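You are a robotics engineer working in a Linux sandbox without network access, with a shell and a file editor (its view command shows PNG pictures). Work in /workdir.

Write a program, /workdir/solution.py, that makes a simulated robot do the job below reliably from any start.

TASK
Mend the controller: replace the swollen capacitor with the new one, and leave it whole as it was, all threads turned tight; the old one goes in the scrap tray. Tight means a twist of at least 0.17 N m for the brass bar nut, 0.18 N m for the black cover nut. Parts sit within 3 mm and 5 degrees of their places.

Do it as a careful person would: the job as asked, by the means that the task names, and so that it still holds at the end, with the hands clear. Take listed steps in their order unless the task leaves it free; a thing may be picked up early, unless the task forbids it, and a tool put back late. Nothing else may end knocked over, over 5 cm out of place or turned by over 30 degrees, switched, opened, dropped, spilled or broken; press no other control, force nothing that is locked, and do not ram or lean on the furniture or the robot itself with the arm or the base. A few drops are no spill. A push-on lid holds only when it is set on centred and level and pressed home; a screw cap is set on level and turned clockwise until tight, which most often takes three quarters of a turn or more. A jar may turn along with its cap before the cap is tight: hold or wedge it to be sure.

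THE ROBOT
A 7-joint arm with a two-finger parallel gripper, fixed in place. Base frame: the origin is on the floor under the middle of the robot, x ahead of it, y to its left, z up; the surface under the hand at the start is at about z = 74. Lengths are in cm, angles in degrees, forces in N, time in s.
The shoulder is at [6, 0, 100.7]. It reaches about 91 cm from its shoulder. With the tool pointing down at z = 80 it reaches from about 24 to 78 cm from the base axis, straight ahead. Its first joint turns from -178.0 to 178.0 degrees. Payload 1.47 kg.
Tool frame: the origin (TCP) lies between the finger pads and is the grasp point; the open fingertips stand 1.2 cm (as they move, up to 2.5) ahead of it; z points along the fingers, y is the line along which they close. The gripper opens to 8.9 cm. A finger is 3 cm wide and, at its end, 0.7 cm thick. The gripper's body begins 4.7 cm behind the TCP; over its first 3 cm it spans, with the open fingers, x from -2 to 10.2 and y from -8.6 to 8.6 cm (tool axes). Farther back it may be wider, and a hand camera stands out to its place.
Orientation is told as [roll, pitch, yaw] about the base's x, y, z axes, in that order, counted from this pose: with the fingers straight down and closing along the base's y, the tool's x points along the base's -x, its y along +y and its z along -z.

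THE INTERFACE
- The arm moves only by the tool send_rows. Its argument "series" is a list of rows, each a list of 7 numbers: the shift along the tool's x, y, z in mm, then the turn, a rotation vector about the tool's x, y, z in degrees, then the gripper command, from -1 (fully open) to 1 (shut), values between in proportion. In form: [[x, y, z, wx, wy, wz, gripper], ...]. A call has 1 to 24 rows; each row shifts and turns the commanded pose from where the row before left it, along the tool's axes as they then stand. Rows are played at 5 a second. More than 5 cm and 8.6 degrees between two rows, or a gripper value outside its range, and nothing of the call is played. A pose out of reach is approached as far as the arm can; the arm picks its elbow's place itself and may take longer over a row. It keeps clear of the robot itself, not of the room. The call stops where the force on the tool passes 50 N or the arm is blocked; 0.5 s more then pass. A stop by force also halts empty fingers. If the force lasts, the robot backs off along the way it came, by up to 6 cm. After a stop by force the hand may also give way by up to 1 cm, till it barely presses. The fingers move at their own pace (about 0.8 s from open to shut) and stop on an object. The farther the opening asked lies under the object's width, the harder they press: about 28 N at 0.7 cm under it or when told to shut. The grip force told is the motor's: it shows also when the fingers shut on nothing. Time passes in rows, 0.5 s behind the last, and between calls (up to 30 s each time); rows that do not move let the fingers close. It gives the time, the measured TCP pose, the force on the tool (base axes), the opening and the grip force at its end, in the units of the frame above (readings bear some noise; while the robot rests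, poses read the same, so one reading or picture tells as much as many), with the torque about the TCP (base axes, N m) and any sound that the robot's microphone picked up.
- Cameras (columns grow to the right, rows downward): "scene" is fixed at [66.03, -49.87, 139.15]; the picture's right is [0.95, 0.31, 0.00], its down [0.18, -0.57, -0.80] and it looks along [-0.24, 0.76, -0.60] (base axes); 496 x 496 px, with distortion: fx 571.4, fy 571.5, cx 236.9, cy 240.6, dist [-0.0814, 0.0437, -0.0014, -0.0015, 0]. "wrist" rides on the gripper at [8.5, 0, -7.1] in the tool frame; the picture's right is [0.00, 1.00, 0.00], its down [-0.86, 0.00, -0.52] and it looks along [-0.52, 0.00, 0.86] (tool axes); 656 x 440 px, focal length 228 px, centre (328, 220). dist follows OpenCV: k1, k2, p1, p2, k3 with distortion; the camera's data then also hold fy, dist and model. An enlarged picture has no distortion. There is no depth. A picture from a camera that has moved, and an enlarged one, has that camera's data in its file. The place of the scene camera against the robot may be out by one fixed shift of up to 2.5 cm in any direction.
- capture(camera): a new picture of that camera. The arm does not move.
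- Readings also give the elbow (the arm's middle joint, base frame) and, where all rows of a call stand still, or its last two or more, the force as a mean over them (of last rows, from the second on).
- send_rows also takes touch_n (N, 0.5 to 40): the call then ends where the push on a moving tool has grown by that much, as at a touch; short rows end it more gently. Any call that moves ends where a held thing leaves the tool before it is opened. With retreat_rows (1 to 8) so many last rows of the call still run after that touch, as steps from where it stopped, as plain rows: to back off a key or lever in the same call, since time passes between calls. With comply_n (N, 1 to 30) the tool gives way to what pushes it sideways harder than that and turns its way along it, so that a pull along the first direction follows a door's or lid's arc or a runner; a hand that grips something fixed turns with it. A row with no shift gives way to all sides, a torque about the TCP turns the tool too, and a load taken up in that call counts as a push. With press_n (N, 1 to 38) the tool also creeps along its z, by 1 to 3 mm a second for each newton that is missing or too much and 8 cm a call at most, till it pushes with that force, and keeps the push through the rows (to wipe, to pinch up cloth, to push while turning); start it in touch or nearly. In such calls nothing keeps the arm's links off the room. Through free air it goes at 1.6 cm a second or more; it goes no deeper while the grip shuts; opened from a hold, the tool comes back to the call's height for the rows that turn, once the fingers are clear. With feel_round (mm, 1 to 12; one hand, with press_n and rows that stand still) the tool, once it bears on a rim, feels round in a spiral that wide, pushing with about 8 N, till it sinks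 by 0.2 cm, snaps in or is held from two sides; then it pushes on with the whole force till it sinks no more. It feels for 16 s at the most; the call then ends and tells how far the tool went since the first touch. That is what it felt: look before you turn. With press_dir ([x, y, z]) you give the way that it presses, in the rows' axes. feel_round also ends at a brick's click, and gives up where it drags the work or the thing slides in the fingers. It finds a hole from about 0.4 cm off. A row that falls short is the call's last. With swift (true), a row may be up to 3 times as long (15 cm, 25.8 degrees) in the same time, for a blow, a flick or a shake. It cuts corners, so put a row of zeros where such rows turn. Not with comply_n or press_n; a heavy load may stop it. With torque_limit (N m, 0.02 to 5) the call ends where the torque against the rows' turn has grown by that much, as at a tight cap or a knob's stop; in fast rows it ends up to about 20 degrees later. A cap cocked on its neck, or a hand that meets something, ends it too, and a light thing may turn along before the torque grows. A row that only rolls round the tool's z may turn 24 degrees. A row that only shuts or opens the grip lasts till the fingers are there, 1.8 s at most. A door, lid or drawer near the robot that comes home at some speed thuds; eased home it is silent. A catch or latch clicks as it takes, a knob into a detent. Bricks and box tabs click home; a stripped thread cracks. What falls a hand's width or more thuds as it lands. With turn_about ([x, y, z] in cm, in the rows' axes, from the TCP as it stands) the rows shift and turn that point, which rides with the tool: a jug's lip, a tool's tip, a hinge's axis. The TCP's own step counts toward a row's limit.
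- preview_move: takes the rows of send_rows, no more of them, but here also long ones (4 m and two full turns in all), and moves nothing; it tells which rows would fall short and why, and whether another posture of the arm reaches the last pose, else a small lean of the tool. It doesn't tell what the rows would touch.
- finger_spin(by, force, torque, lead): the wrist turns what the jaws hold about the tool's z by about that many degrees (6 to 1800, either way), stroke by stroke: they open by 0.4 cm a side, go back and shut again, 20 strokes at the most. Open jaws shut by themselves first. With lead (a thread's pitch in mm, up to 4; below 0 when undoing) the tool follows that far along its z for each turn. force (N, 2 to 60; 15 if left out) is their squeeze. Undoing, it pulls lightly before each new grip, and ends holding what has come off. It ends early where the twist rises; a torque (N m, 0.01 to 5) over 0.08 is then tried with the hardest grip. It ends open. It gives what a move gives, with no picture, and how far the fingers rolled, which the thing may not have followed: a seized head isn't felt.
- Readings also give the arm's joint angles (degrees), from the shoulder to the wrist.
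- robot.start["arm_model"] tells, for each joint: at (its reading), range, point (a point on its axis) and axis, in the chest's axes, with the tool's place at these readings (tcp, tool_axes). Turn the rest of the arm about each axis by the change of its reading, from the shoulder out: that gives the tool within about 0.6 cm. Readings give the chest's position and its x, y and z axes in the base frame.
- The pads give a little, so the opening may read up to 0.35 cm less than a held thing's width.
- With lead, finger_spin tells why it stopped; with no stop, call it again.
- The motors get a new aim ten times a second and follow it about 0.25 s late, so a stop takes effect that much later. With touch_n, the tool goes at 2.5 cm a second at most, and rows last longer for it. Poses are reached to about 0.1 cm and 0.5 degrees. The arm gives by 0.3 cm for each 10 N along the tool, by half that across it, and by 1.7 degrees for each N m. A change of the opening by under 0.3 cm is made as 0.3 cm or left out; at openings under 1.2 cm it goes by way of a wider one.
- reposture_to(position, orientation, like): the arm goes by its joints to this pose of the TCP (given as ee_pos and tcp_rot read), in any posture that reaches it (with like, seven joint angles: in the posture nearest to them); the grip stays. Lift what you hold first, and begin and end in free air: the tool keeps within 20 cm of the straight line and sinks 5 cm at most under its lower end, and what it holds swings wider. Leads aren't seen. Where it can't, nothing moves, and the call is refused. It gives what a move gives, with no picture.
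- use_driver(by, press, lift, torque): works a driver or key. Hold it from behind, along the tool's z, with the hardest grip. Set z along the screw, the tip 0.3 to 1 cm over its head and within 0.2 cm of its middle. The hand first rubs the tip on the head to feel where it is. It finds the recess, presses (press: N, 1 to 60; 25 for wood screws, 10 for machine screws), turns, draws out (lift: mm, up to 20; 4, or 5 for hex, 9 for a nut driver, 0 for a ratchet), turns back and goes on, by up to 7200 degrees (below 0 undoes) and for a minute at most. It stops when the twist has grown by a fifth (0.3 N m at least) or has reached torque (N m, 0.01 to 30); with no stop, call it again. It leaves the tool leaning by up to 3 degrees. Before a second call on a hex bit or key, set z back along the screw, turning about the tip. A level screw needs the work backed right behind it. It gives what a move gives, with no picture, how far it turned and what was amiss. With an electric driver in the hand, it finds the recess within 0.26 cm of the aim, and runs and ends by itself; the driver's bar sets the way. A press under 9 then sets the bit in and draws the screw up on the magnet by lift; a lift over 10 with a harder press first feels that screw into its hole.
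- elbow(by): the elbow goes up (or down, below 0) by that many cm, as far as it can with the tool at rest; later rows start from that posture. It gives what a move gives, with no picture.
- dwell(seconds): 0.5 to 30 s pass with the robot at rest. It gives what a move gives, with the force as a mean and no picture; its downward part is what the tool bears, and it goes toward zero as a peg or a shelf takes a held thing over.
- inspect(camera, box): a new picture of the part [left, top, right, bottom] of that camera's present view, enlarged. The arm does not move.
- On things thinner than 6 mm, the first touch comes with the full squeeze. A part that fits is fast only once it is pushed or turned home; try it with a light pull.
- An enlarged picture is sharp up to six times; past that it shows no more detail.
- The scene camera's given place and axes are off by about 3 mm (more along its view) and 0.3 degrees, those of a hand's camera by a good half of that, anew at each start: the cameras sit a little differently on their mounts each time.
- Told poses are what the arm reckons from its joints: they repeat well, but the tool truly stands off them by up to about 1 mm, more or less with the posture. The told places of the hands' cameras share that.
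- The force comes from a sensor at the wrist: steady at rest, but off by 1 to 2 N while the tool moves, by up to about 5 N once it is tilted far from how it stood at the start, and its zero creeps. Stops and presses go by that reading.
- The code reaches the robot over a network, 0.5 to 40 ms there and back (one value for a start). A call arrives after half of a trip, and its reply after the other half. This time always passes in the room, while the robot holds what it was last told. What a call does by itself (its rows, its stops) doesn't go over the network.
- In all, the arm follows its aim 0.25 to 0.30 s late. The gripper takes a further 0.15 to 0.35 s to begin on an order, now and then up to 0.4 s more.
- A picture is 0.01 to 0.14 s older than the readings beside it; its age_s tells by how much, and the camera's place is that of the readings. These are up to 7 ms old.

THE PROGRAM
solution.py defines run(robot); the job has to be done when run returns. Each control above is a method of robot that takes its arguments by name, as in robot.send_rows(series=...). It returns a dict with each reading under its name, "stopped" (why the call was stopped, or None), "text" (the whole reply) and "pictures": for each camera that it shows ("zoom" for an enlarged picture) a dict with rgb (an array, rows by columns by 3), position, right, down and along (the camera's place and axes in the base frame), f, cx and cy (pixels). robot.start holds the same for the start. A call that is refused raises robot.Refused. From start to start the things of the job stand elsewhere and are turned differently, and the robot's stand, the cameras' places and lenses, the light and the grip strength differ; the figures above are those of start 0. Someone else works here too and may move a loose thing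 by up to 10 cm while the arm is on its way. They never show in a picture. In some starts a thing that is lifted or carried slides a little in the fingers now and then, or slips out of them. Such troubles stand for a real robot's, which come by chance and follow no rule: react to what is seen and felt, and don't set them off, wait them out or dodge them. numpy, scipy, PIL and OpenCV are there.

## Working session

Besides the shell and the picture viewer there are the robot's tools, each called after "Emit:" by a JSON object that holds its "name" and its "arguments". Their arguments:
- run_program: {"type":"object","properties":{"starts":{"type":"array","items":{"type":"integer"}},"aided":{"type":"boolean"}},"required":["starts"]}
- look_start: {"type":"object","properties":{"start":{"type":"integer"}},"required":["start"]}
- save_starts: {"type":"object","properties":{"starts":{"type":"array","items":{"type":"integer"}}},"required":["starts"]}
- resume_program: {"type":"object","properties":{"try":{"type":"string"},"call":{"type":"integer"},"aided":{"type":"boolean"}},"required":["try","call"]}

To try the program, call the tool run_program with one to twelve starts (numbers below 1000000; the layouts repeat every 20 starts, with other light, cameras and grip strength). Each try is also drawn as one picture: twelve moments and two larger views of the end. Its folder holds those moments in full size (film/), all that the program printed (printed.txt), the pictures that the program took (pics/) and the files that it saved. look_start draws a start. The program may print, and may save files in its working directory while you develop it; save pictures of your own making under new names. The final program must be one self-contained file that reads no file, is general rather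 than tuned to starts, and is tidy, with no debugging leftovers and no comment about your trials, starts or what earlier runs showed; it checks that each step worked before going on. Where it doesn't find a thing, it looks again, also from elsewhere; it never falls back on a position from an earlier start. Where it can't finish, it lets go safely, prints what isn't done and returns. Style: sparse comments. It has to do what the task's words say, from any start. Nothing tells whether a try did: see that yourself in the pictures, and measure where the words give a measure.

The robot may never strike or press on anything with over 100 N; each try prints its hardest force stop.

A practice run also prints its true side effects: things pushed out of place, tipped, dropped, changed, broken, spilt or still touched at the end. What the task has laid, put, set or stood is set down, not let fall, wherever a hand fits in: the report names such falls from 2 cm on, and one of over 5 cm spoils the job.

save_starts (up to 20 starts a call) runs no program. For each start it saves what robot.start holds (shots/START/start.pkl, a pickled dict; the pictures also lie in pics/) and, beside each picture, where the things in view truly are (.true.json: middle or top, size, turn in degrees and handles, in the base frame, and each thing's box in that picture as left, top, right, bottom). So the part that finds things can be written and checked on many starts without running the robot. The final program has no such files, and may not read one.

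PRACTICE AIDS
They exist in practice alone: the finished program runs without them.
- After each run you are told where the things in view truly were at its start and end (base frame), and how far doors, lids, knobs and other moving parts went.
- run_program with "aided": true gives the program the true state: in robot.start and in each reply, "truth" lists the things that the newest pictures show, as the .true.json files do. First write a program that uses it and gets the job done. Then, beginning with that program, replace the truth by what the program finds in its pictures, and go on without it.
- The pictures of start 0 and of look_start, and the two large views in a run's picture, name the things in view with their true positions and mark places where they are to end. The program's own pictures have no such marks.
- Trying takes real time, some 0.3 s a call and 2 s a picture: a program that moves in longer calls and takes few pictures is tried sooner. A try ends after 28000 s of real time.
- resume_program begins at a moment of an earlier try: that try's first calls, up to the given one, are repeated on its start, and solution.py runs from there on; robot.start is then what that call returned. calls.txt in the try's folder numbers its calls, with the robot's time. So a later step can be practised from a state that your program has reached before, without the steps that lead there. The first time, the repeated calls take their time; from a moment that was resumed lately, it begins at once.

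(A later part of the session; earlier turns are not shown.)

View /workdir/pics/m_wrist0.png

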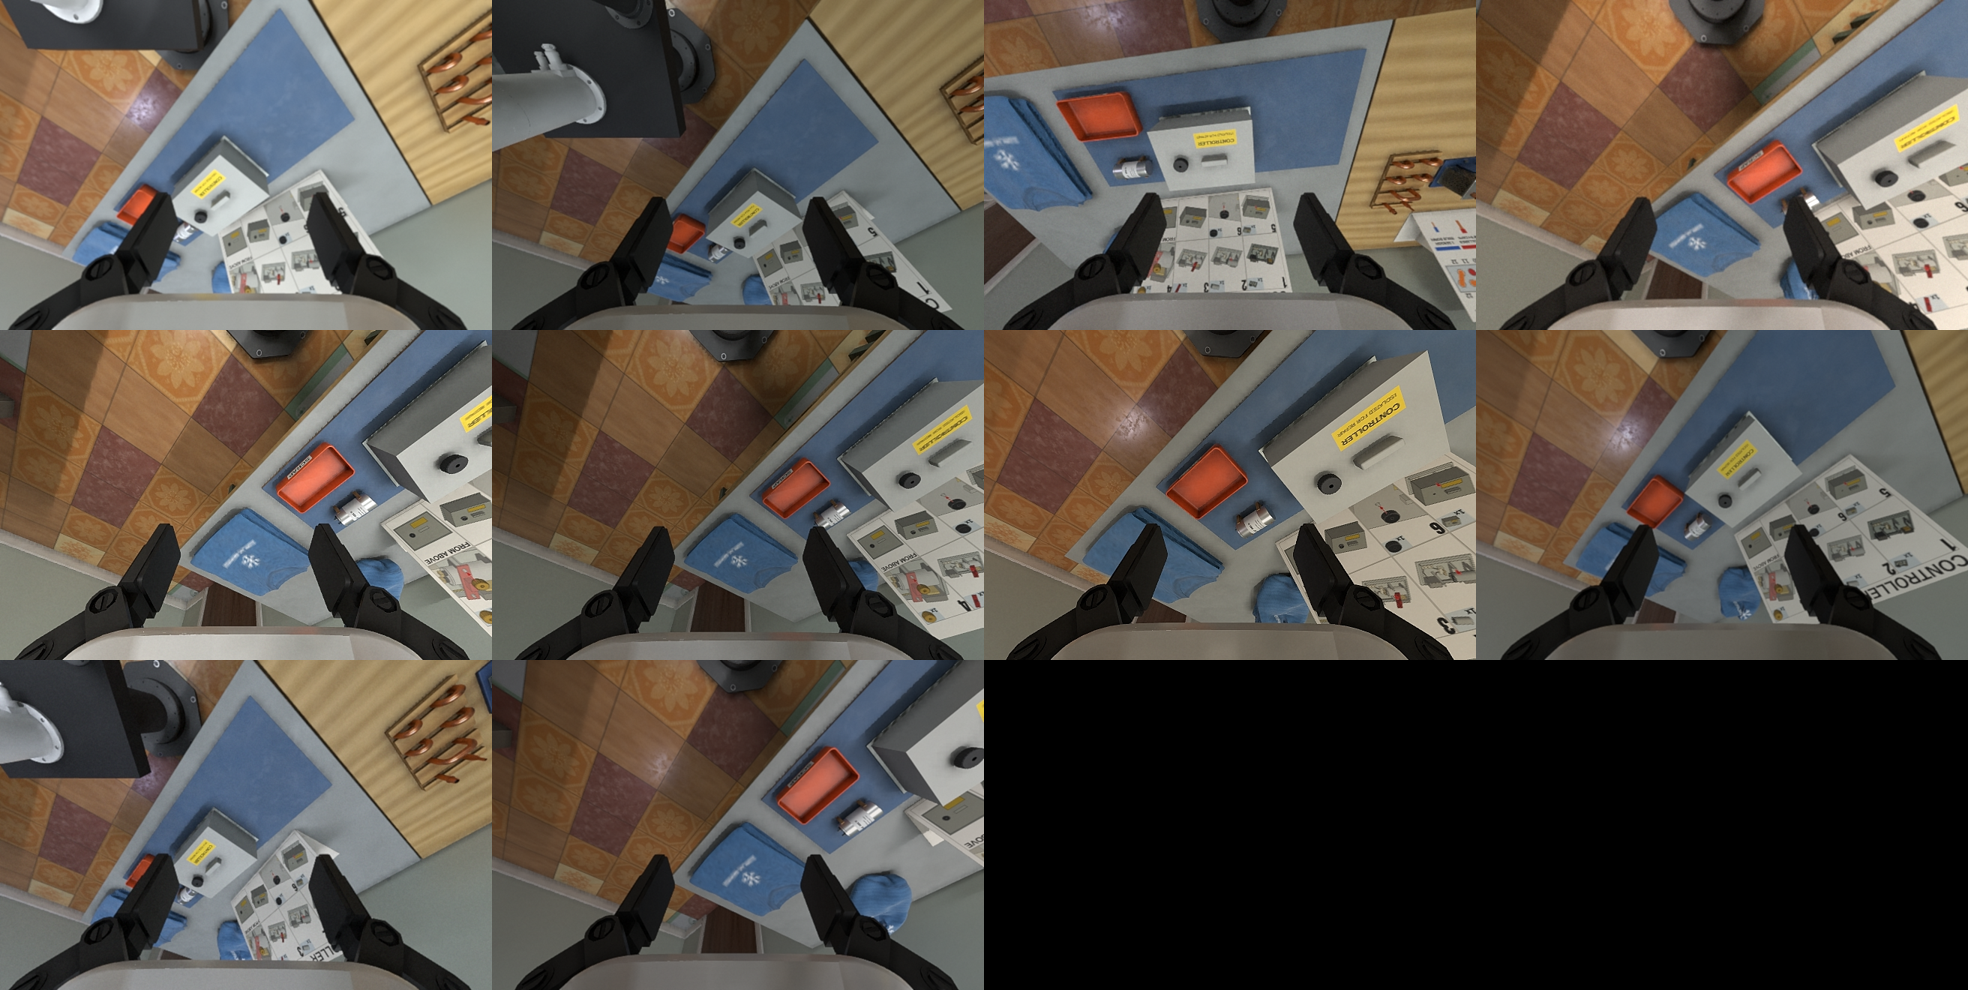

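```bash
mkdir -p /workdir/dev; cd /workdir; cat > dev/lib0.py <<'EOF'
import numpy as np, cv2, pickle
from scipy.spatial.transform import Rotation as Rot

R0 = np.diag([-1.0, 1.0, -1.0])
def rot_of(rpy): return Rot.from_euler('xyz', rpy, degrees=True).as_matrix() @ R0
def down(yaw): return rot_of([0, 0, yaw])
def Rz(a): return Rot.from_euler('z', a, degrees=True).as_matrix()

class Arm:
    def __init__(s, robot):
        s.r = robot; s.last = robot.start; s.g = -1.0; s.n = 0
        s.take(robot.start)
    def take(s, rep):
        s.last = rep
        if 'ee_pos' in rep:
            s.p = np.array(rep['ee_pos'], float); s.R = rot_of(rep['tcp_rot'])
        return rep
    def rows(s, p, R, g, step=3.0, astep=8.0):
        d = np.array(p) - s.p
        w = Rot.from_matrix(s.R.T @ R).as_rotvec(degrees=True)
        n = int(max(1, np.ceil(np.linalg.norm(d) / step), np.ceil(np.linalg.norm(w) / astep)))
        out = []; Rc = s.R.copy(); dR = Rot.from_rotvec(w / n, degrees=True).as_matrix()
        for i in range(n):
            out.append([*(Rc.T @ d / n * 10), *(w / n), g]); Rc = Rc @ dR
        return [[float(v) for v in r] for r in out]
    def move(s, p, R=None, g=None, step=3.0, log=True, **kw):
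        R = s.R if R is None else R
        if g is not None: s.g = g
        while True:
            rows = s.rows(p, R, s.g, step)
            rep = s.take(s.r.send_rows(series=rows[:24], **kw))
            if len(rows) <= 24 or rep['stopped']: break
        if log: s.show('move')
        return rep
    def grip(s, g):
        s.g = g
        rep = s.take(s.r.send_rows(series=[[0, 0, 0, 0, 0, 0, g]]))
        s.show('grip'); return rep
    def show(s, tag):
        r = s.last
        print(tag, 't', r.get('time_s'), r.get('ee_pos'), r.get('tcp_rot'), 'F', r.get('force'), 'T', r.get('ft_torque'), 'w', r.get('grip_width'), r.get('finger_force'), 'j', r.get('joint angles'), 'stop', r.get('stopped'))
    def save(s, name, pic):
        cv2.imwrite(name + '.png', pic['rgb'][:, :, ::-1])
        pickle.dump(dict(pic, tcp=s.p, tcpR=s.R), open(name + '.pkl', 'wb'))
    def zoom(s, name, cam, box):
        rep = s.r.inspect(camera=cam, box=[int(v) for v in box])
        s.save(name, rep['pictures']['zoom']); return rep
    def cap(s, name, cam='wrist'):
        rep = s.r.capture(camera=cam)
        s.save(name, rep['pictures'][cam]); return rep
def width(w): return float(np.clip(1 - 2 * w / 8.9, -1, 1))
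EOF
cat dev/lib0.py > solution.py; cat >> solution.py <<'EOF'

def run(robot):
    a = Arm(robot)
    print(robot.start.keys())
    print(robot.start['truth'])
    c = np.array([48.7, 23.8, 0]); yaw = -45
    K = lambda x, y, z: c + Rz(yaw) @ np.array([x, y, z])
    rep = a.zoom('card_s', 'scene', [290, 50, 496, 310]); print(rep['text']); print({k: (v if k != 'rgb' else v.shape) for k, v in rep['pictures']['zoom'].items()})
    a.zoom('cap_s', 'scene', [340, 290, 430, 380])
    a.zoom('nut_s', 'scene', [245, 180, 325, 260])
    rep = a.move(K(-3, 5, 105), down(yaw + 80)); print(rep['text'], rep.keys(), rep['pictures'].keys())
    rep = a.cap('w1'); print(rep['text'])
    rep = a.zoom('w1z', 'wrist', [200, 180, 460, 400]); print({k: (v if k != 'rgb' else v.shape) for k, v in rep['pictures']['zoom'].items()})
    R = down(yaw + 80) @ Rot.from_euler('y', -35, degrees=True).as_matrix()
    a.move(K(-3, 8, 100), R)
    a.cap('w2')
    a.zoom('w2a', 'wrist', [150, 50, 330, 230])
    a.zoom('w2b', 'wrist', [330, 50, 510, 230])
    a.zoom('w2c', 'wrist', [150, 200, 330, 380])
    a.zoom('w2d', 'wrist', [330, 200, 510, 380])
    a.move(K(5.5, 0, 98), down(yaw))
    a.cap('w3')
    a.zoom('w3z', 'wrist', [260, 130, 400, 270])
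    a.move(K(23, 4.5, 92), down(yaw))
    a.cap('w4')
    a.zoom('w4z', 'wrist', [260, 130, 400, 270])
EOF
```

```text
(no output)
```

Emit:
{"name": "run_program", "arguments": {"starts": [0], "aided": true}}

```text
start 0: the program ran to its end; ended at 9 s after 18 calls; force stops 0; side effects: none; picture: runs/002_start0/film.png
truly, at the start (base frame, cm): new capacitor middle [68.2, 10.6, 77.5], turned 45.0 degrees; controller cover middle [48.7, 23.8, 81.1], turned -45.0 degrees; black cover nut middle [52.6, 19.9, 85.5], turned -45.0 degrees; scrap tray top [58.6, -0.9, 75.3], turned -45.0 degrees; blue kit board middle [45.8, 22.4, 76.0], turned -45.0 degrees; controller chassis middle [48.7, 23.8, 80.1], turned -45.0 degrees
truly, at the end (base frame, cm): new capacitor middle [68.2, 10.6, 77.5], turned 45.0 degrees; controller cover middle [48.7, 23.8, 81.1], turned -45.0 degrees; black cover nut middle [52.6, 19.9, 85.5], turned -45.0 degrees; scrap tray top [58.6, -0.9, 75.3], turned -45.0 degrees; scrap tray middle [58.6, -0.9, 76.6], turned -45.0 degrees; controller chassis middle [48.7, 23.8, 80.1], turned -45.0 degrees; blue kit board middle [45.8, 22.4, 76.0], turned -45.0 degrees; controller leaflet middle [66.1, 43.1, 87.3], turned -50.0 degrees; folded work shirt middle [88.4, -16.2, 76.9], turned -44.0 degrees; folded work shirt middle [89.3, -14.6, 74.9], turned -46.0 degrees; blue work shirt middle [107.4, 25.8, 77.5], its own corners (two of the hem, then the upper outer ends) [[99.8, 37.7, 74.2], [114.6, 21.2, 74.1], [112.6, 29.7, 74.2], [100.7, 31.4, 77.9]], the middle of its top edge [108.4, 31.6, 76.6], 15% lying open
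8, 81.1], 'size': [22.0, 16.0, 11.2], 'yaw': -45.0, 'tilt': 0, 'foot_top_z': [75.5, 86.7], 'handles': [[47.2, 25.3, 85.7]]}, {'name': 'black cover nut', 'centre': [52.6, 19.9, 85.5], 'size': [3.2, 3.2, 2.0], 'yaw': -45.0, 'tilt': 0, 'foot_top_z': [84.5, 86.5]}, {'name': 'scrap tray', 'top': [58.6, -0.9, 75.3], 'size': [15.4, 9.4], 'yaw': -45.0}, {'name': 'blue kit board', 'centre': [45.8, 22.4, 76.0], 'size': [72.0, 29.0, 4.0], 'yaw': -45.0, 'tilt': 0, 'foot_top_z': [74.0, 78.0]}, {'name': 'controller chassis', 'centre': [48.7, 23.8, 80.1], 'size': [23.2, 17.2, 10.4], 'yaw': -45.0, 'tilt': 0, 'foot_top_z': [74.9, 85.3]}]
1.87 times; it has an f, cx and cy of its own
{'position': array([ 66.03, -49.87, 139.15]), 'right': array([0.9519, 0.3063, 0.    ]), 'down': array([ 0.1841, -0.5721, -0.7993]), 'along': array([-0.2448,  0.7609, -0.601 ]), 'f': 1067.0, 'cx': -6.4, 'cy': 363.6, 'age_s': 0.05, 'rgb': (496, 496, 3)}
move t 2.6 [50.15, 29.5, 105.08] [0.1, 0.0, 34.9] F [-0.3, 0.2, 0.0] T [-0.01, -0.04, -0.02] w 8.88 0.1 j [-2.9, 13.2, 42.0, 90.5, -8.8, 79.6, -175.0] stop None
time_s: 2.6
ee_pos: [50.15, 29.5, 105.08]
tcp_rot: [0.1, 0.0, 34.9]
force: [-0.3, 0.2, 0.0]
ft_torque: [-0.01, -0.04, -0.02]
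grip_width: 8.88
finger_force: 0.1
joint angles: [-2.9, 13.2, 42.0, 90.5, -8.8, 79.6, -175.0]
elbow: [16.71, 3.0, 128.32]
joints allow a turn about the tool's z of: [350.0, 0.0]
chest position: [0.0, 0.01, 100.7]
chest axes: [[1.0, -0.0001, 0.0], [0.0001, 1.0, 0.0], [0.0, 0.0, 1.0]] dict_keys(['stopped', 'text', 'time_s', 'ee_pos', 'tcp_rot', 'force', 'ft_torque', 'grip_width', 'finger_force', 'joint angles', 'elbow', "joints allow a turn about the tool's z of", 'chest position', 'chest axes', 'truth', 'pictures']) dict_keys([])
taken
{'position': array([ 43.23,  24.56, 112.15]), 'right': array([-0.5736,  0.8192,  0.0032]), 'down': array([0.7018, 0.4895, 0.5175]), 'along': array([ 0.4224,  0.2991, -0.8557]), 'f': 455.2, 'cx': 324.0, 'cy': 80.0, 'age_s': 0.043, 'rgb': (440, 656, 3)}
move t 4.3 [52.18, 31.53, 99.94] [-0.2, -34.9, 35.4] F [0.0, 0.3, 0.2] T [-0.03, 0.0, -0.03] w 8.88 0.0 j [-69.9, 12.3, 104.6, 129.1, -27.9, 20.9, -160.9] stop None
move t 7.2 [52.56, 19.98, 98.01] [0.2, 0.0, -45.2] F [0.2, 0.1, -0.1] T [0.0, 0.02, -0.01] w 8.88 0.0 j [-91.8, -17.6, 107.7, 106.6, 18.2, 68.7, -124.8] stop None
move t 9.4 [68.13, 10.62, 91.88] [-0.1, 0.1, -45.1] F [-0.4, 0.4, -0.3] T [-0.05, -0.04, 0.0] w 8.88 0.1 j [-135.8, -46.3, 125.8, 75.6, 37.1, 76.4, -144.7] stop None
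```

```bash
cd /workdir; ls -R runs/002_start0 | head -70; cat runs/002_start0/calls.txt
```

```text
runs/002_start0:
calls.txt
cap_s.pkl
cap_s.png
card_s.pkl
card_s.png
film
film.png
nut_s.pkl
nut_s.png
pics
printed.txt
solution.py
w1.pkl
w1.png
w1z.pkl
w1z.png
w2.pkl
w2.png
w2a.pkl
w2a.png
w2b.pkl
w2b.png
w2c.pkl
w2c.png
w2d.pkl
w2d.png
w3.pkl
w3.png
w3z.pkl
w3z.png
w4.pkl
w4.png
w4z.pkl
w4z.png

runs/002_start0/film:
00_0s.png
01_0s.png
02_0s.png
03_7s.png
04_7s.png
05_7s.png
06_7s.png
07_7s.png
08_7s.png
09_9s.png
10_9s.png
11_9s.png

runs/002_start0/pics:
000_scene.json
000_scene.png
000_wrist.json
000_wrist.png
001_zoom.json
001_zoom.png
002_zoom.json
002_zoom.png
003_zoom.json
003_zoom.png
005_wrist.json
005_wrist.png
006_zoom.json
006_zoom.png
008_wrist.json
008_wrist.png
009_zoom.json
009_zoom.png
010_zoom.json
1 0.0 s inspect
2 0.1 s inspect
3 0.1 s inspect
4 2.6 s send_rows
5 2.6 s capture
6 2.7 s inspect
7 4.3 s send_rows
8 4.3 s capture
9 4.3 s inspect
10 4.3 s inspect
11 4.4 s inspect
12 4.4 s inspect
13 7.2 s send_rows
14 7.2 s capture
15 7.2 s inspect
16 9.4 s send_rows
17 9.4 s capture
18 9.5 s inspect
```

```bash
cd /workdir; cat > dev/mont.py <<'EOF'
import sys
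from PIL import Image, ImageDraw
out, cols, *fs = sys.argv[1:]
cols=int(cols)
ims=[Image.open(f).convert('RGB') for f in fs]
w=max(i.width for i in ims); h=max(i.height for i in ims)
rows=(len(ims)+cols-1)//cols
M=Image.new('RGB',(w*cols,h*rows))
for k,(i,f) in enumerate(zip(ims,fs)):
    ImageDraw.Draw(i).text((3,3),'/'.join(f.split('/')[-2:]),fill=(255,0,255))
    M.paste(i,((k%cols)*w,(k//cols)*h))
if M.width>2000: M=M.resize((2000,int(M.height*2000/M.width)),Image.LANCZOS)
M.save(out)
EOF
cd runs/002_start0; python3 ../../dev/mont.py ../../pics/a.png 3 card_s.png cap_s.png nut_s.png w2.png w2a.png w2b.png w2c.png w2d.png w1z.png w3.png w3z.png w4z.png
```

```text
(no output)
```

View /workdir/pics/a.png

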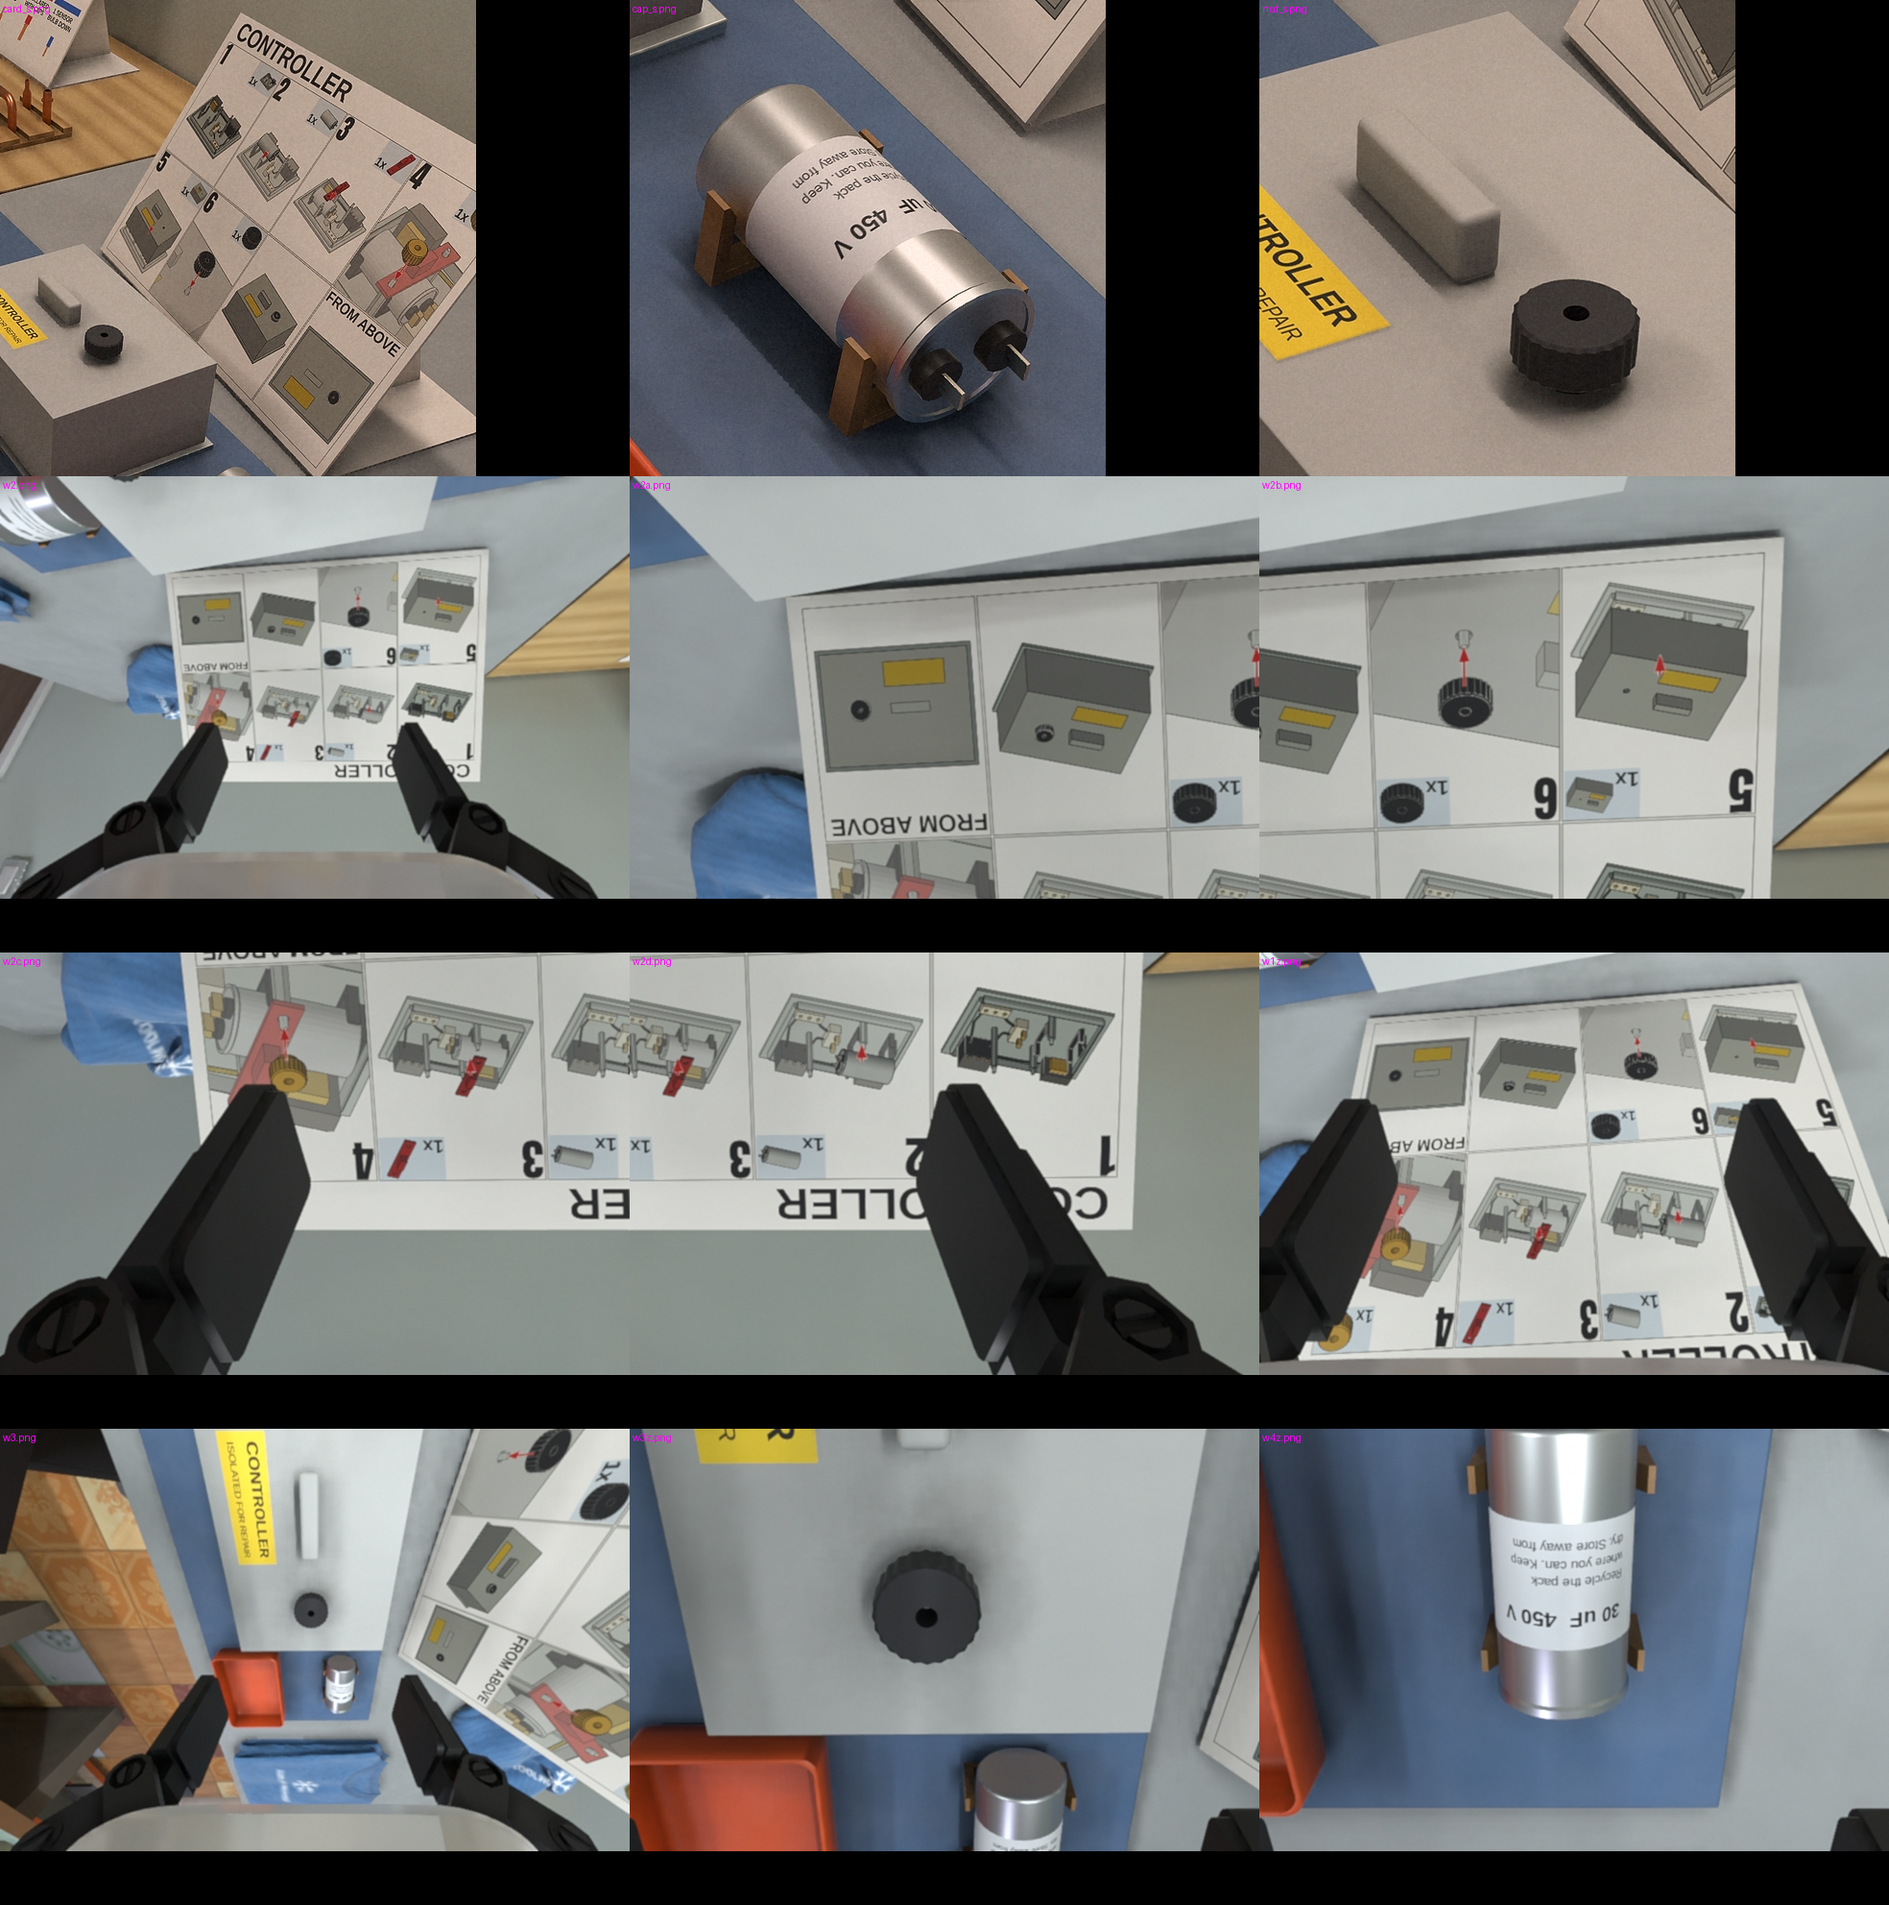

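```bash
cd /workdir; cat dev/lib0.py > solution.py; cat >> solution.py <<'EOF'

def run(robot):
    a = Arm(robot)
    c = np.array([48.7, 23.8, 0]); yaw = -45
    K = lambda x, y, z: c + Rz(yaw) @ np.array([x, y, z])
    D = down(yaw)
    a.move(K(-22, -3, 100), D)
    a.move(K(-22, -3, 80), D)
    for w in (8.9, 6, 4.5, 3.2, 2.4, 1.2, 0):
        a.grip(width(w))
        a.move(K(-22, -3, 78.2), D)
        rep = a.move(K(-22, -3, 75), D, step=0.2, touch_n=2)
        a.take(robot.dwell(seconds=0.5)); a.show('dwell')
        a.move(K(-22, -3, 80), D)
    print(rep['text'])
    a.move(K(-22, -3, 95), D)
    a.move(K(5.5, 0, 95), D, g=width(5))
    a.move(K(5.5, 0, 87.4), D)
    a.cap('n0')
    a.zoom('n0s', 'scene', [255, 180, 335, 260])
    a.grip(1)
    a.cap('n1')
    a.zoom('n1s', 'scene', [255, 180, 335, 260])
    rep = a.take(robot.finger_spin(by=-360, force=30, lead=-1.0)); print(rep['text'])
    a.zoom('n2s', 'scene', [255, 180, 335, 260])
    rep = a.take(robot.finger_spin(by=-360, force=30, lead=-1.0)); print(rep['text'])
    a.zoom('n3s', 'scene', [255, 180, 335, 260])
    a.cap('n3')
    print([t for t in a.r.capture(camera='scene')['truth'] if 'nut' in t['name']])
EOF
```

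```text
(no output)
```

Emit:
{"name": "run_program", "arguments": {"starts": [0], "aided": true}}

```text
start 0: the program ran to its end; ended at 121 s after 51 calls; force stops 0; side effects: none; picture: runs/003_start0/film.png
truly, at the start (base frame, cm): new capacitor middle [68.2, 10.6, 77.5], turned 45.0 degrees; controller cover middle [48.7, 23.8, 81.1], turned -45.0 degrees; black cover nut middle [52.6, 19.9, 85.5], turned -45.0 degrees; scrap tray top [58.6, -0.9, 75.3], turned -45.0 degrees; blue kit board middle [45.8, 22.4, 76.0], turned -45.0 degrees; controller chassis middle [48.7, 23.8, 80.1], turned -45.0 degrees
truly, at the end (base frame, cm): new capacitor middle [68.2, 10.6, 77.5], turned 45.0 degrees; controller cover middle [48.7, 23.8, 81.1], turned -45.0 degrees; black cover nut middle [52.6, 19.9, 85.7], turned -45.0 degrees; scrap tray top [58.6, -0.9, 75.3], turned -45.0 degrees; controller chassis middle [48.7, 23.8, 80.1], turned -45.0 degrees; blue kit board middle [45.8, 22.4, 76.0], turned -45.0 degrees; scrap tray middle [58.6, -0.9, 76.6], turned -45.0 degrees; controller leaflet middle [66.1, 43.1, 87.3], turned -50.0 degrees
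 tool got
dwell t 43.0 [30.99, 37.24, 77.33] [-0.1, 0.1, -45.2] F [-0.1, -0.3, 0.2] T [0.05, -0.02, -0.01] w 0.0 22.7 j [46.4, 16.1, 9.4, 133.2, -4.8, 31.1, -75.3] stop None
move t 44.0 [31.03, 37.18, 80.05] [0.0, -0.3, -44.9] F [0.5, -0.2, -0.2] T [0.02, 0.07, -0.01] w 0.0 22.8 j [45.9, 12.2, 10.1, 132.8, -4.2, 35.3, -75.8] stop None
time_s: 42.0
ee_pos: [31.0, 37.23, 77.33]
tcp_rot: [-0.2, 0.1, -45.2]
force: [0.0, -1.2, 1.9]
ft_torque: [-0.04, -0.06, -0.03]
grip_width: 0.0
finger_force: 22.4
joint angles: [46.4, 16.1, 9.4, 133.2, -4.8, 31.2, -75.3]
elbow: [14.4, 10.11, 127.41]
joints allow a turn about the tool's z of: [280.0, -140.0]
chest position: [0.0, 0.01, 100.7]
chest axes: [[1.0, 0.0, 0.0], [0.0, 1.0, 0.0], [0.0, 0.0, 1.0]]
stopped in row 7: the force on the tool changed by as much as was asked; the commanded pose now lies on the row's line, as far along as the tool got
move t 45.6 [31.11, 37.24, 94.92] [-0.2, 0.0, -44.9] F [0.2, -0.1, -0.2] T [0.02, 0.03, -0.01] w 0.0 23.1 j [44.2, -2.7, 11.7, 122.9, 0.6, 60.0, -79.5] stop None
move t 48.1 [52.57, 19.97, 95.0] [0.1, 0.2, -44.9] F [0.6, 0.2, 0.0] T [-0.01, 0.08, -0.01] w 4.96 0.0 j [26.7, 7.9, -3.7, 110.3, 0.8, 61.9, -112.5] stop None
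move t 49.3 [52.57, 19.89, 87.39] [0.2, 0.1, -45.0] F [-0.1, -0.1, 0.3] T [0.02, -0.03, -0.01] w 4.96 0.0 j [26.1, 13.1, -3.2, 116.8, 1.1, 50.0, -112.7] stop None
grip t 51.2 [52.57, 19.91, 87.4] [0.2, 0.1, -45.0] F [2.5, 1.7, 0.2] T [-0.24, 0.17, 0.08] w 3.2 27.9 j [26.1, 13.0, -3.2, 116.9, 1.1, 50.0, -112.7] stop None
time_s: 85.5
ee_pos: [52.48, 19.99, 87.52]
tcp_rot: [-0.2, 0.2, -44.9]
force: [0.2, -0.2, 0.0]
mean force: [0.14, -0.15, -0.01]
ft_torque: [0.04, 0.03, -0.01]
grip_width: 4.8
finger_force: 0.1
joint angles: [15.7, 13.2, 8.0, 116.4, -2.2, 50.7, -110.2]
elbow: [17.1, 3.91, 128.0]
chest position: [0.0, 0.01, 100.7]
chest axes: [[1.0, 0.0, 0.0], [0.0, 1.0, 0.0], [0.0, 0.0, 1.0]]
fingers rolled: -360.0
strokes: 3
time_s: 120.4
ee_pos: [52.57, 19.93, 87.63]
tcp_rot: [-0.4, -0.1, -44.7]
force: [0.1, 0.0, -0.1]
mean force: [0.05, 0.03, -0.05]
ft_torque: [0.01, 0.01, -0.01]
grip_width: 4.8
finger_force: 0.1
joint angles: [9.7, 13.5, 14.3, 116.1, -4.6, 51.1, -108.8]
elbow: [17.41, 3.29, 128.0]
chest position: [0.0, 0.01, 100.7]
chest axes: [[1.0, 0.0, 0.0], [0.0, 1.0, 0.0], [0.0, 0.0, 1.0]]
fingers rolled: -360.0
strokes: 3
[{'name': 'black cover nut', 'centre': [52.6, 19.9, 85.7], 'size': [3.2, 3.2, 2.0], 'yaw': -45.0, 'tilt': 0, 'foot_top_z': [84.7, 86.7]}]
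```

```bash
cd /workdir/runs/003_start0; grep -E "^(dwell|grip|move)" printed.txt | cut -c1-130; python3 ../../dev/mont.py ../../pics/a.png 3 n0.png n1.png n3.png n0s.png n1s.png n2s.png n3s.png
```

```text
move t 2.0 [31.07, 37.22, 100.03] [0.0, 0.2, -45.2] F [0.0, 0.1, 0.0] T [-0.03, -0.01, 0.0] w 8.88 0.1 j [50.8, -5.2, 4.9, 117.2, 
move t 3.9 [31.01, 37.21, 79.97] [0.0, 0.0, -45.0] F [-0.2, -0.1, 0.0] T [0.02, -0.02, -0.02] w 8.88 0.0 j [49.8, 12.1, 6.2, 133.0
grip t 4.7 [30.99, 37.24, 80.05] [0.1, 0.0, -45.0] F [0.0, 0.0, 0.2] T [0.0, -0.01, -0.01] w 8.88 0.0 j [49.9, 12.0, 6.2, 133.0, -
move t 5.6 [31.12, 37.24, 78.18] [0.1, 0.0, -45.0] F [-0.1, 0.2, 0.1] T [-0.02, -0.02, 0.0] w 8.88 0.0 j [49.8, 14.7, 6.1, 133.3, 
move t 8.5 [31.12, 37.23, 76.14] [0.1, 0.0, -45.0] F [-0.1, -0.4, 0.8] T [-0.01, 0.04, -0.01] w 8.88 0.1 j [49.8, 17.8, 5.9, 133.3
dwell t 9.5 [31.12, 37.23, 76.15] [0.1, 0.0, -45.0] F [0.0, -0.2, 0.2] T [0.02, 0.01, -0.01] w 8.88 0.1 j [49.8, 17.8, 5.9, 133.4,
move t 10.5 [30.98, 37.25, 79.96] [-0.4, -0.2, -45.0] F [-0.3, -0.4, -0.1] T [0.08, -0.03, -0.01] w 8.88 0.1 j [49.1, 12.4, 7.0, 1
grip t 11.8 [30.98, 37.29, 79.98] [-0.4, -0.2, -44.8] F [-0.2, 0.1, 0.0] T [0.0, -0.03, -0.02] w 6.0 0.1 j [49.1, 12.4, 7.0, 132.5
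move t 12.6 [31.06, 37.24, 78.23] [0.3, 0.1, -44.8] F [0.0, -0.1, 0.0] T [0.02, 0.01, -0.01] w 6.0 0.0 j [49.0, 14.6, 6.9, 133.5, 
move t 14.7 [31.03, 37.24, 77.04] [0.3, 0.1, -44.8] F [-0.1, 0.0, 0.5] T [-0.01, 0.0, -0.01] w 6.0 0.1 j [49.0, 16.4, 6.8, 133.5, 
dwell t 15.8 [31.03, 37.24, 77.04] [0.3, 0.1, -44.8] F [0.2, 0.0, 0.3] T [0.0, 0.02, -0.01] w 6.0 0.6 j [49.0, 16.3, 6.8, 133.6, -
move t 16.6 [31.04, 37.22, 80.01] [-0.3, -0.1, -45.3] F [-0.1, 0.1, -0.1] T [0.0, -0.02, -0.01] w 6.0 0.1 j [48.5, 12.3, 7.5, 132.
grip t 18.0 [31.04, 37.22, 80.01] [-0.3, -0.1, -45.3] F [0.0, 0.0, -0.1] T [0.01, 0.0, -0.01] w 4.48 0.0 j [48.5, 12.3, 7.5, 132.6
move t 18.7 [31.06, 37.33, 78.16] [0.0, 0.0, -44.9] F [0.0, 0.6, 0.5] T [-0.05, -0.03, -0.02] w 4.48 0.1 j [48.5, 14.9, 7.4, 133.0
move t 20.6 [30.98, 37.26, 77.26] [0.0, 0.0, -45.0] F [0.0, -0.2, 0.5] T [0.02, 0.01, 0.01] w 4.48 0.2 j [48.5, 16.1, 7.4, 133.4, 
dwell t 21.6 [30.97, 37.26, 77.26] [0.1, 0.0, -45.0] F [-0.1, -0.2, 0.2] T [0.02, 0.0, 0.01] w 4.48 0.6 j [48.5, 16.0, 7.4, 133.4,
move t 22.3 [30.96, 37.21, 80.05] [0.1, 0.0, -45.1] F [-0.2, -0.1, 0.1] T [0.02, -0.04, 0.0] w 4.48 0.0 j [47.9, 12.0, 8.2, 133.1,
grip t 23.5 [31.01, 37.23, 80.03] [0.1, 0.0, -45.1] F [0.0, -0.1, -0.1] T [0.03, 0.0, -0.01] w 3.2 0.1 j [47.9, 12.0, 8.1, 133.1, 
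move t 24.2 [31.04, 37.18, 78.14] [0.0, 0.0, -45.0] F [0.2, -0.3, 0.1] T [0.03, 0.05, 0.01] w 3.2 0.0 j [47.9, 14.8, 8.0, 133.3, -
move t 25.9 [31.07, 37.21, 77.4] [-0.1, 0.0, -45.0] F [0.0, 0.0, 0.5] T [0.02, 0.0, -0.01] w 3.2 0.0 j [47.9, 16.0, 7.9, 133.2, -4
dwell t 26.9 [31.07, 37.2, 77.4] [-0.1, 0.0, -45.0] F [0.1, 0.0, 0.2] T [0.02, 0.01, -0.01] w 3.2 0.0 j [47.9, 16.0, 7.9, 133.2, -
move t 27.7 [30.97, 37.22, 79.93] [-0.1, 0.0, -45.0] F [0.1, 0.0, -0.2] T [0.01, 0.02, 0.0] w 3.2 0.0 j [47.4, 12.2, 8.7, 132.9, -
grip t 28.6 [30.97, 37.22, 79.94] [-0.1, 0.0, -45.0] F [0.1, 0.0, -0.1] T [0.02, 0.01, 0.0] w 2.4 0.1 j [47.4, 12.2, 8.7, 132.9, -
move t 29.4 [31.08, 37.31, 78.23] [-0.1, 0.0, -45.0] F [0.4, 0.2, -0.5] T [-0.01, 0.06, 0.0] w 2.4 0.0 j [47.4, 14.9, 8.5, 133.0, 
move t 31.2 [31.02, 37.23, 77.43] [-0.1, 0.0, -45.0] F [0.2, -0.3, 0.4] T [0.04, 0.0, 0.0] w 2.4 0.1 j [47.5, 15.9, 8.4, 133.2, -4
dwell t 32.2 [31.02, 37.24, 77.43] [-0.1, 0.0, -45.0] F [0.0, -0.4, 0.1] T [0.04, 0.0, 0.0] w 2.4 0.2 j [47.5, 15.9, 8.4, 133.2, -
move t 32.9 [31.01, 37.2, 79.99] [0.1, 0.0, -44.9] F [0.3, 0.1, 0.0] T [0.01, 0.04, -0.01] w 2.4 0.1 j [46.8, 12.1, 9.2, 133.1, -3
grip t 34.1 [31.01, 37.2, 80.02] [0.1, 0.0, -44.9] F [0.0, 0.0, 0.0] T [0.01, -0.01, 0.0] w 1.2 0.0 j [46.8, 12.0, 9.2, 133.1, -3.
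move t 34.8 [31.04, 37.28, 78.17] [0.1, 0.0, -44.9] F [0.1, 0.1, 0.2] T [0.0, 0.02, 0.0] w 1.2 0.1 j [47.0, 14.8, 8.9, 133.3, -4.3
move t 36.5 [31.03, 37.29, 77.42] [0.1, 0.0, -44.9] F [0.1, -0.3, 0.8] T [0.03, 0.03, -0.01] w 1.2 0.1 j [47.0, 15.9, 8.9, 133.3, 
dwell t 37.5 [31.02, 37.29, 77.42] [0.1, 0.0, -44.9] F [0.2, -0.2, 0.3] T [0.02, 0.02, 0.0] w 1.2 0.1 j [47.0, 15.9, 8.9, 133.3, -
move t 38.3 [30.99, 37.18, 79.96] [0.2, 0.0, -44.9] F [0.2, -0.2, 0.2] T [0.03, 0.03, -0.02] w 1.2 0.0 j [46.3, 12.1, 9.7, 133.2, 
grip t 39.4 [31.01, 37.2, 79.99] [0.2, 0.0, -44.9] F [0.0, 0.0, 0.0] T [0.01, 0.01, 0.01] w 0.0 22.4 j [46.3, 12.1, 9.7, 133.1, -3
move t 40.2 [31.03, 37.27, 78.2] [-0.3, 0.2, -45.5] F [0.1, 0.1, 0.1] T [0.0, 0.02, 0.0] w 0.0 22.5 j [46.3, 15.0, 9.5, 132.9, -4.
move t 42.0 [31.0, 37.23, 77.33] [-0.2, 0.1, -45.2] F [0.0, -1.2, 1.9] T [-0.04, -0.06, -0.03] w 0.0 22.4 j [46.4, 16.1, 9.4, 133.
dwell t 43.0 [30.99, 37.24, 77.33] [-0.1, 0.1, -45.2] F [-0.1, -0.3, 0.2] T [0.05, -0.02, -0.01] w 0.0 22.7 j [46.4, 16.1, 9.4, 13
move t 44.0 [31.03, 37.18, 80.05] [0.0, -0.3, -44.9] F [0.5, -0.2, -0.2] T [0.02, 0.07, -0.01] w 0.0 22.8 j [45.9, 12.2, 10.1, 132
grip_width: 0.0
move t 45.6 [31.11, 37.24, 94.92] [-0.2, 0.0, -44.9] F [0.2, -0.1, -0.2] T [0.02, 0.03, -0.01] w 0.0 23.1 j [44.2, -2.7, 11.7, 122
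move t 48.1 [52.57, 19.97, 95.0] [0.1, 0.2, -44.9] F [0.6, 0.2, 0.0] T [-0.01, 0.08, -0.01] w 4.96 0.0 j [26.7, 7.9, -3.7, 110.3, 
move t 49.3 [52.57, 19.89, 87.39] [0.2, 0.1, -45.0] F [-0.1, -0.1, 0.3] T [0.02, -0.03, -0.01] w 4.96 0.0 j [26.1, 13.1, -3.2, 116
grip t 51.2 [52.57, 19.91, 87.4] [0.2, 0.1, -45.0] F [2.5, 1.7, 0.2] T [-0.24, 0.17, 0.08] w 3.2 27.9 j [26.1, 13.0, -3.2, 116.9, 
grip_width: 4.8
grip_width: 4.8
```

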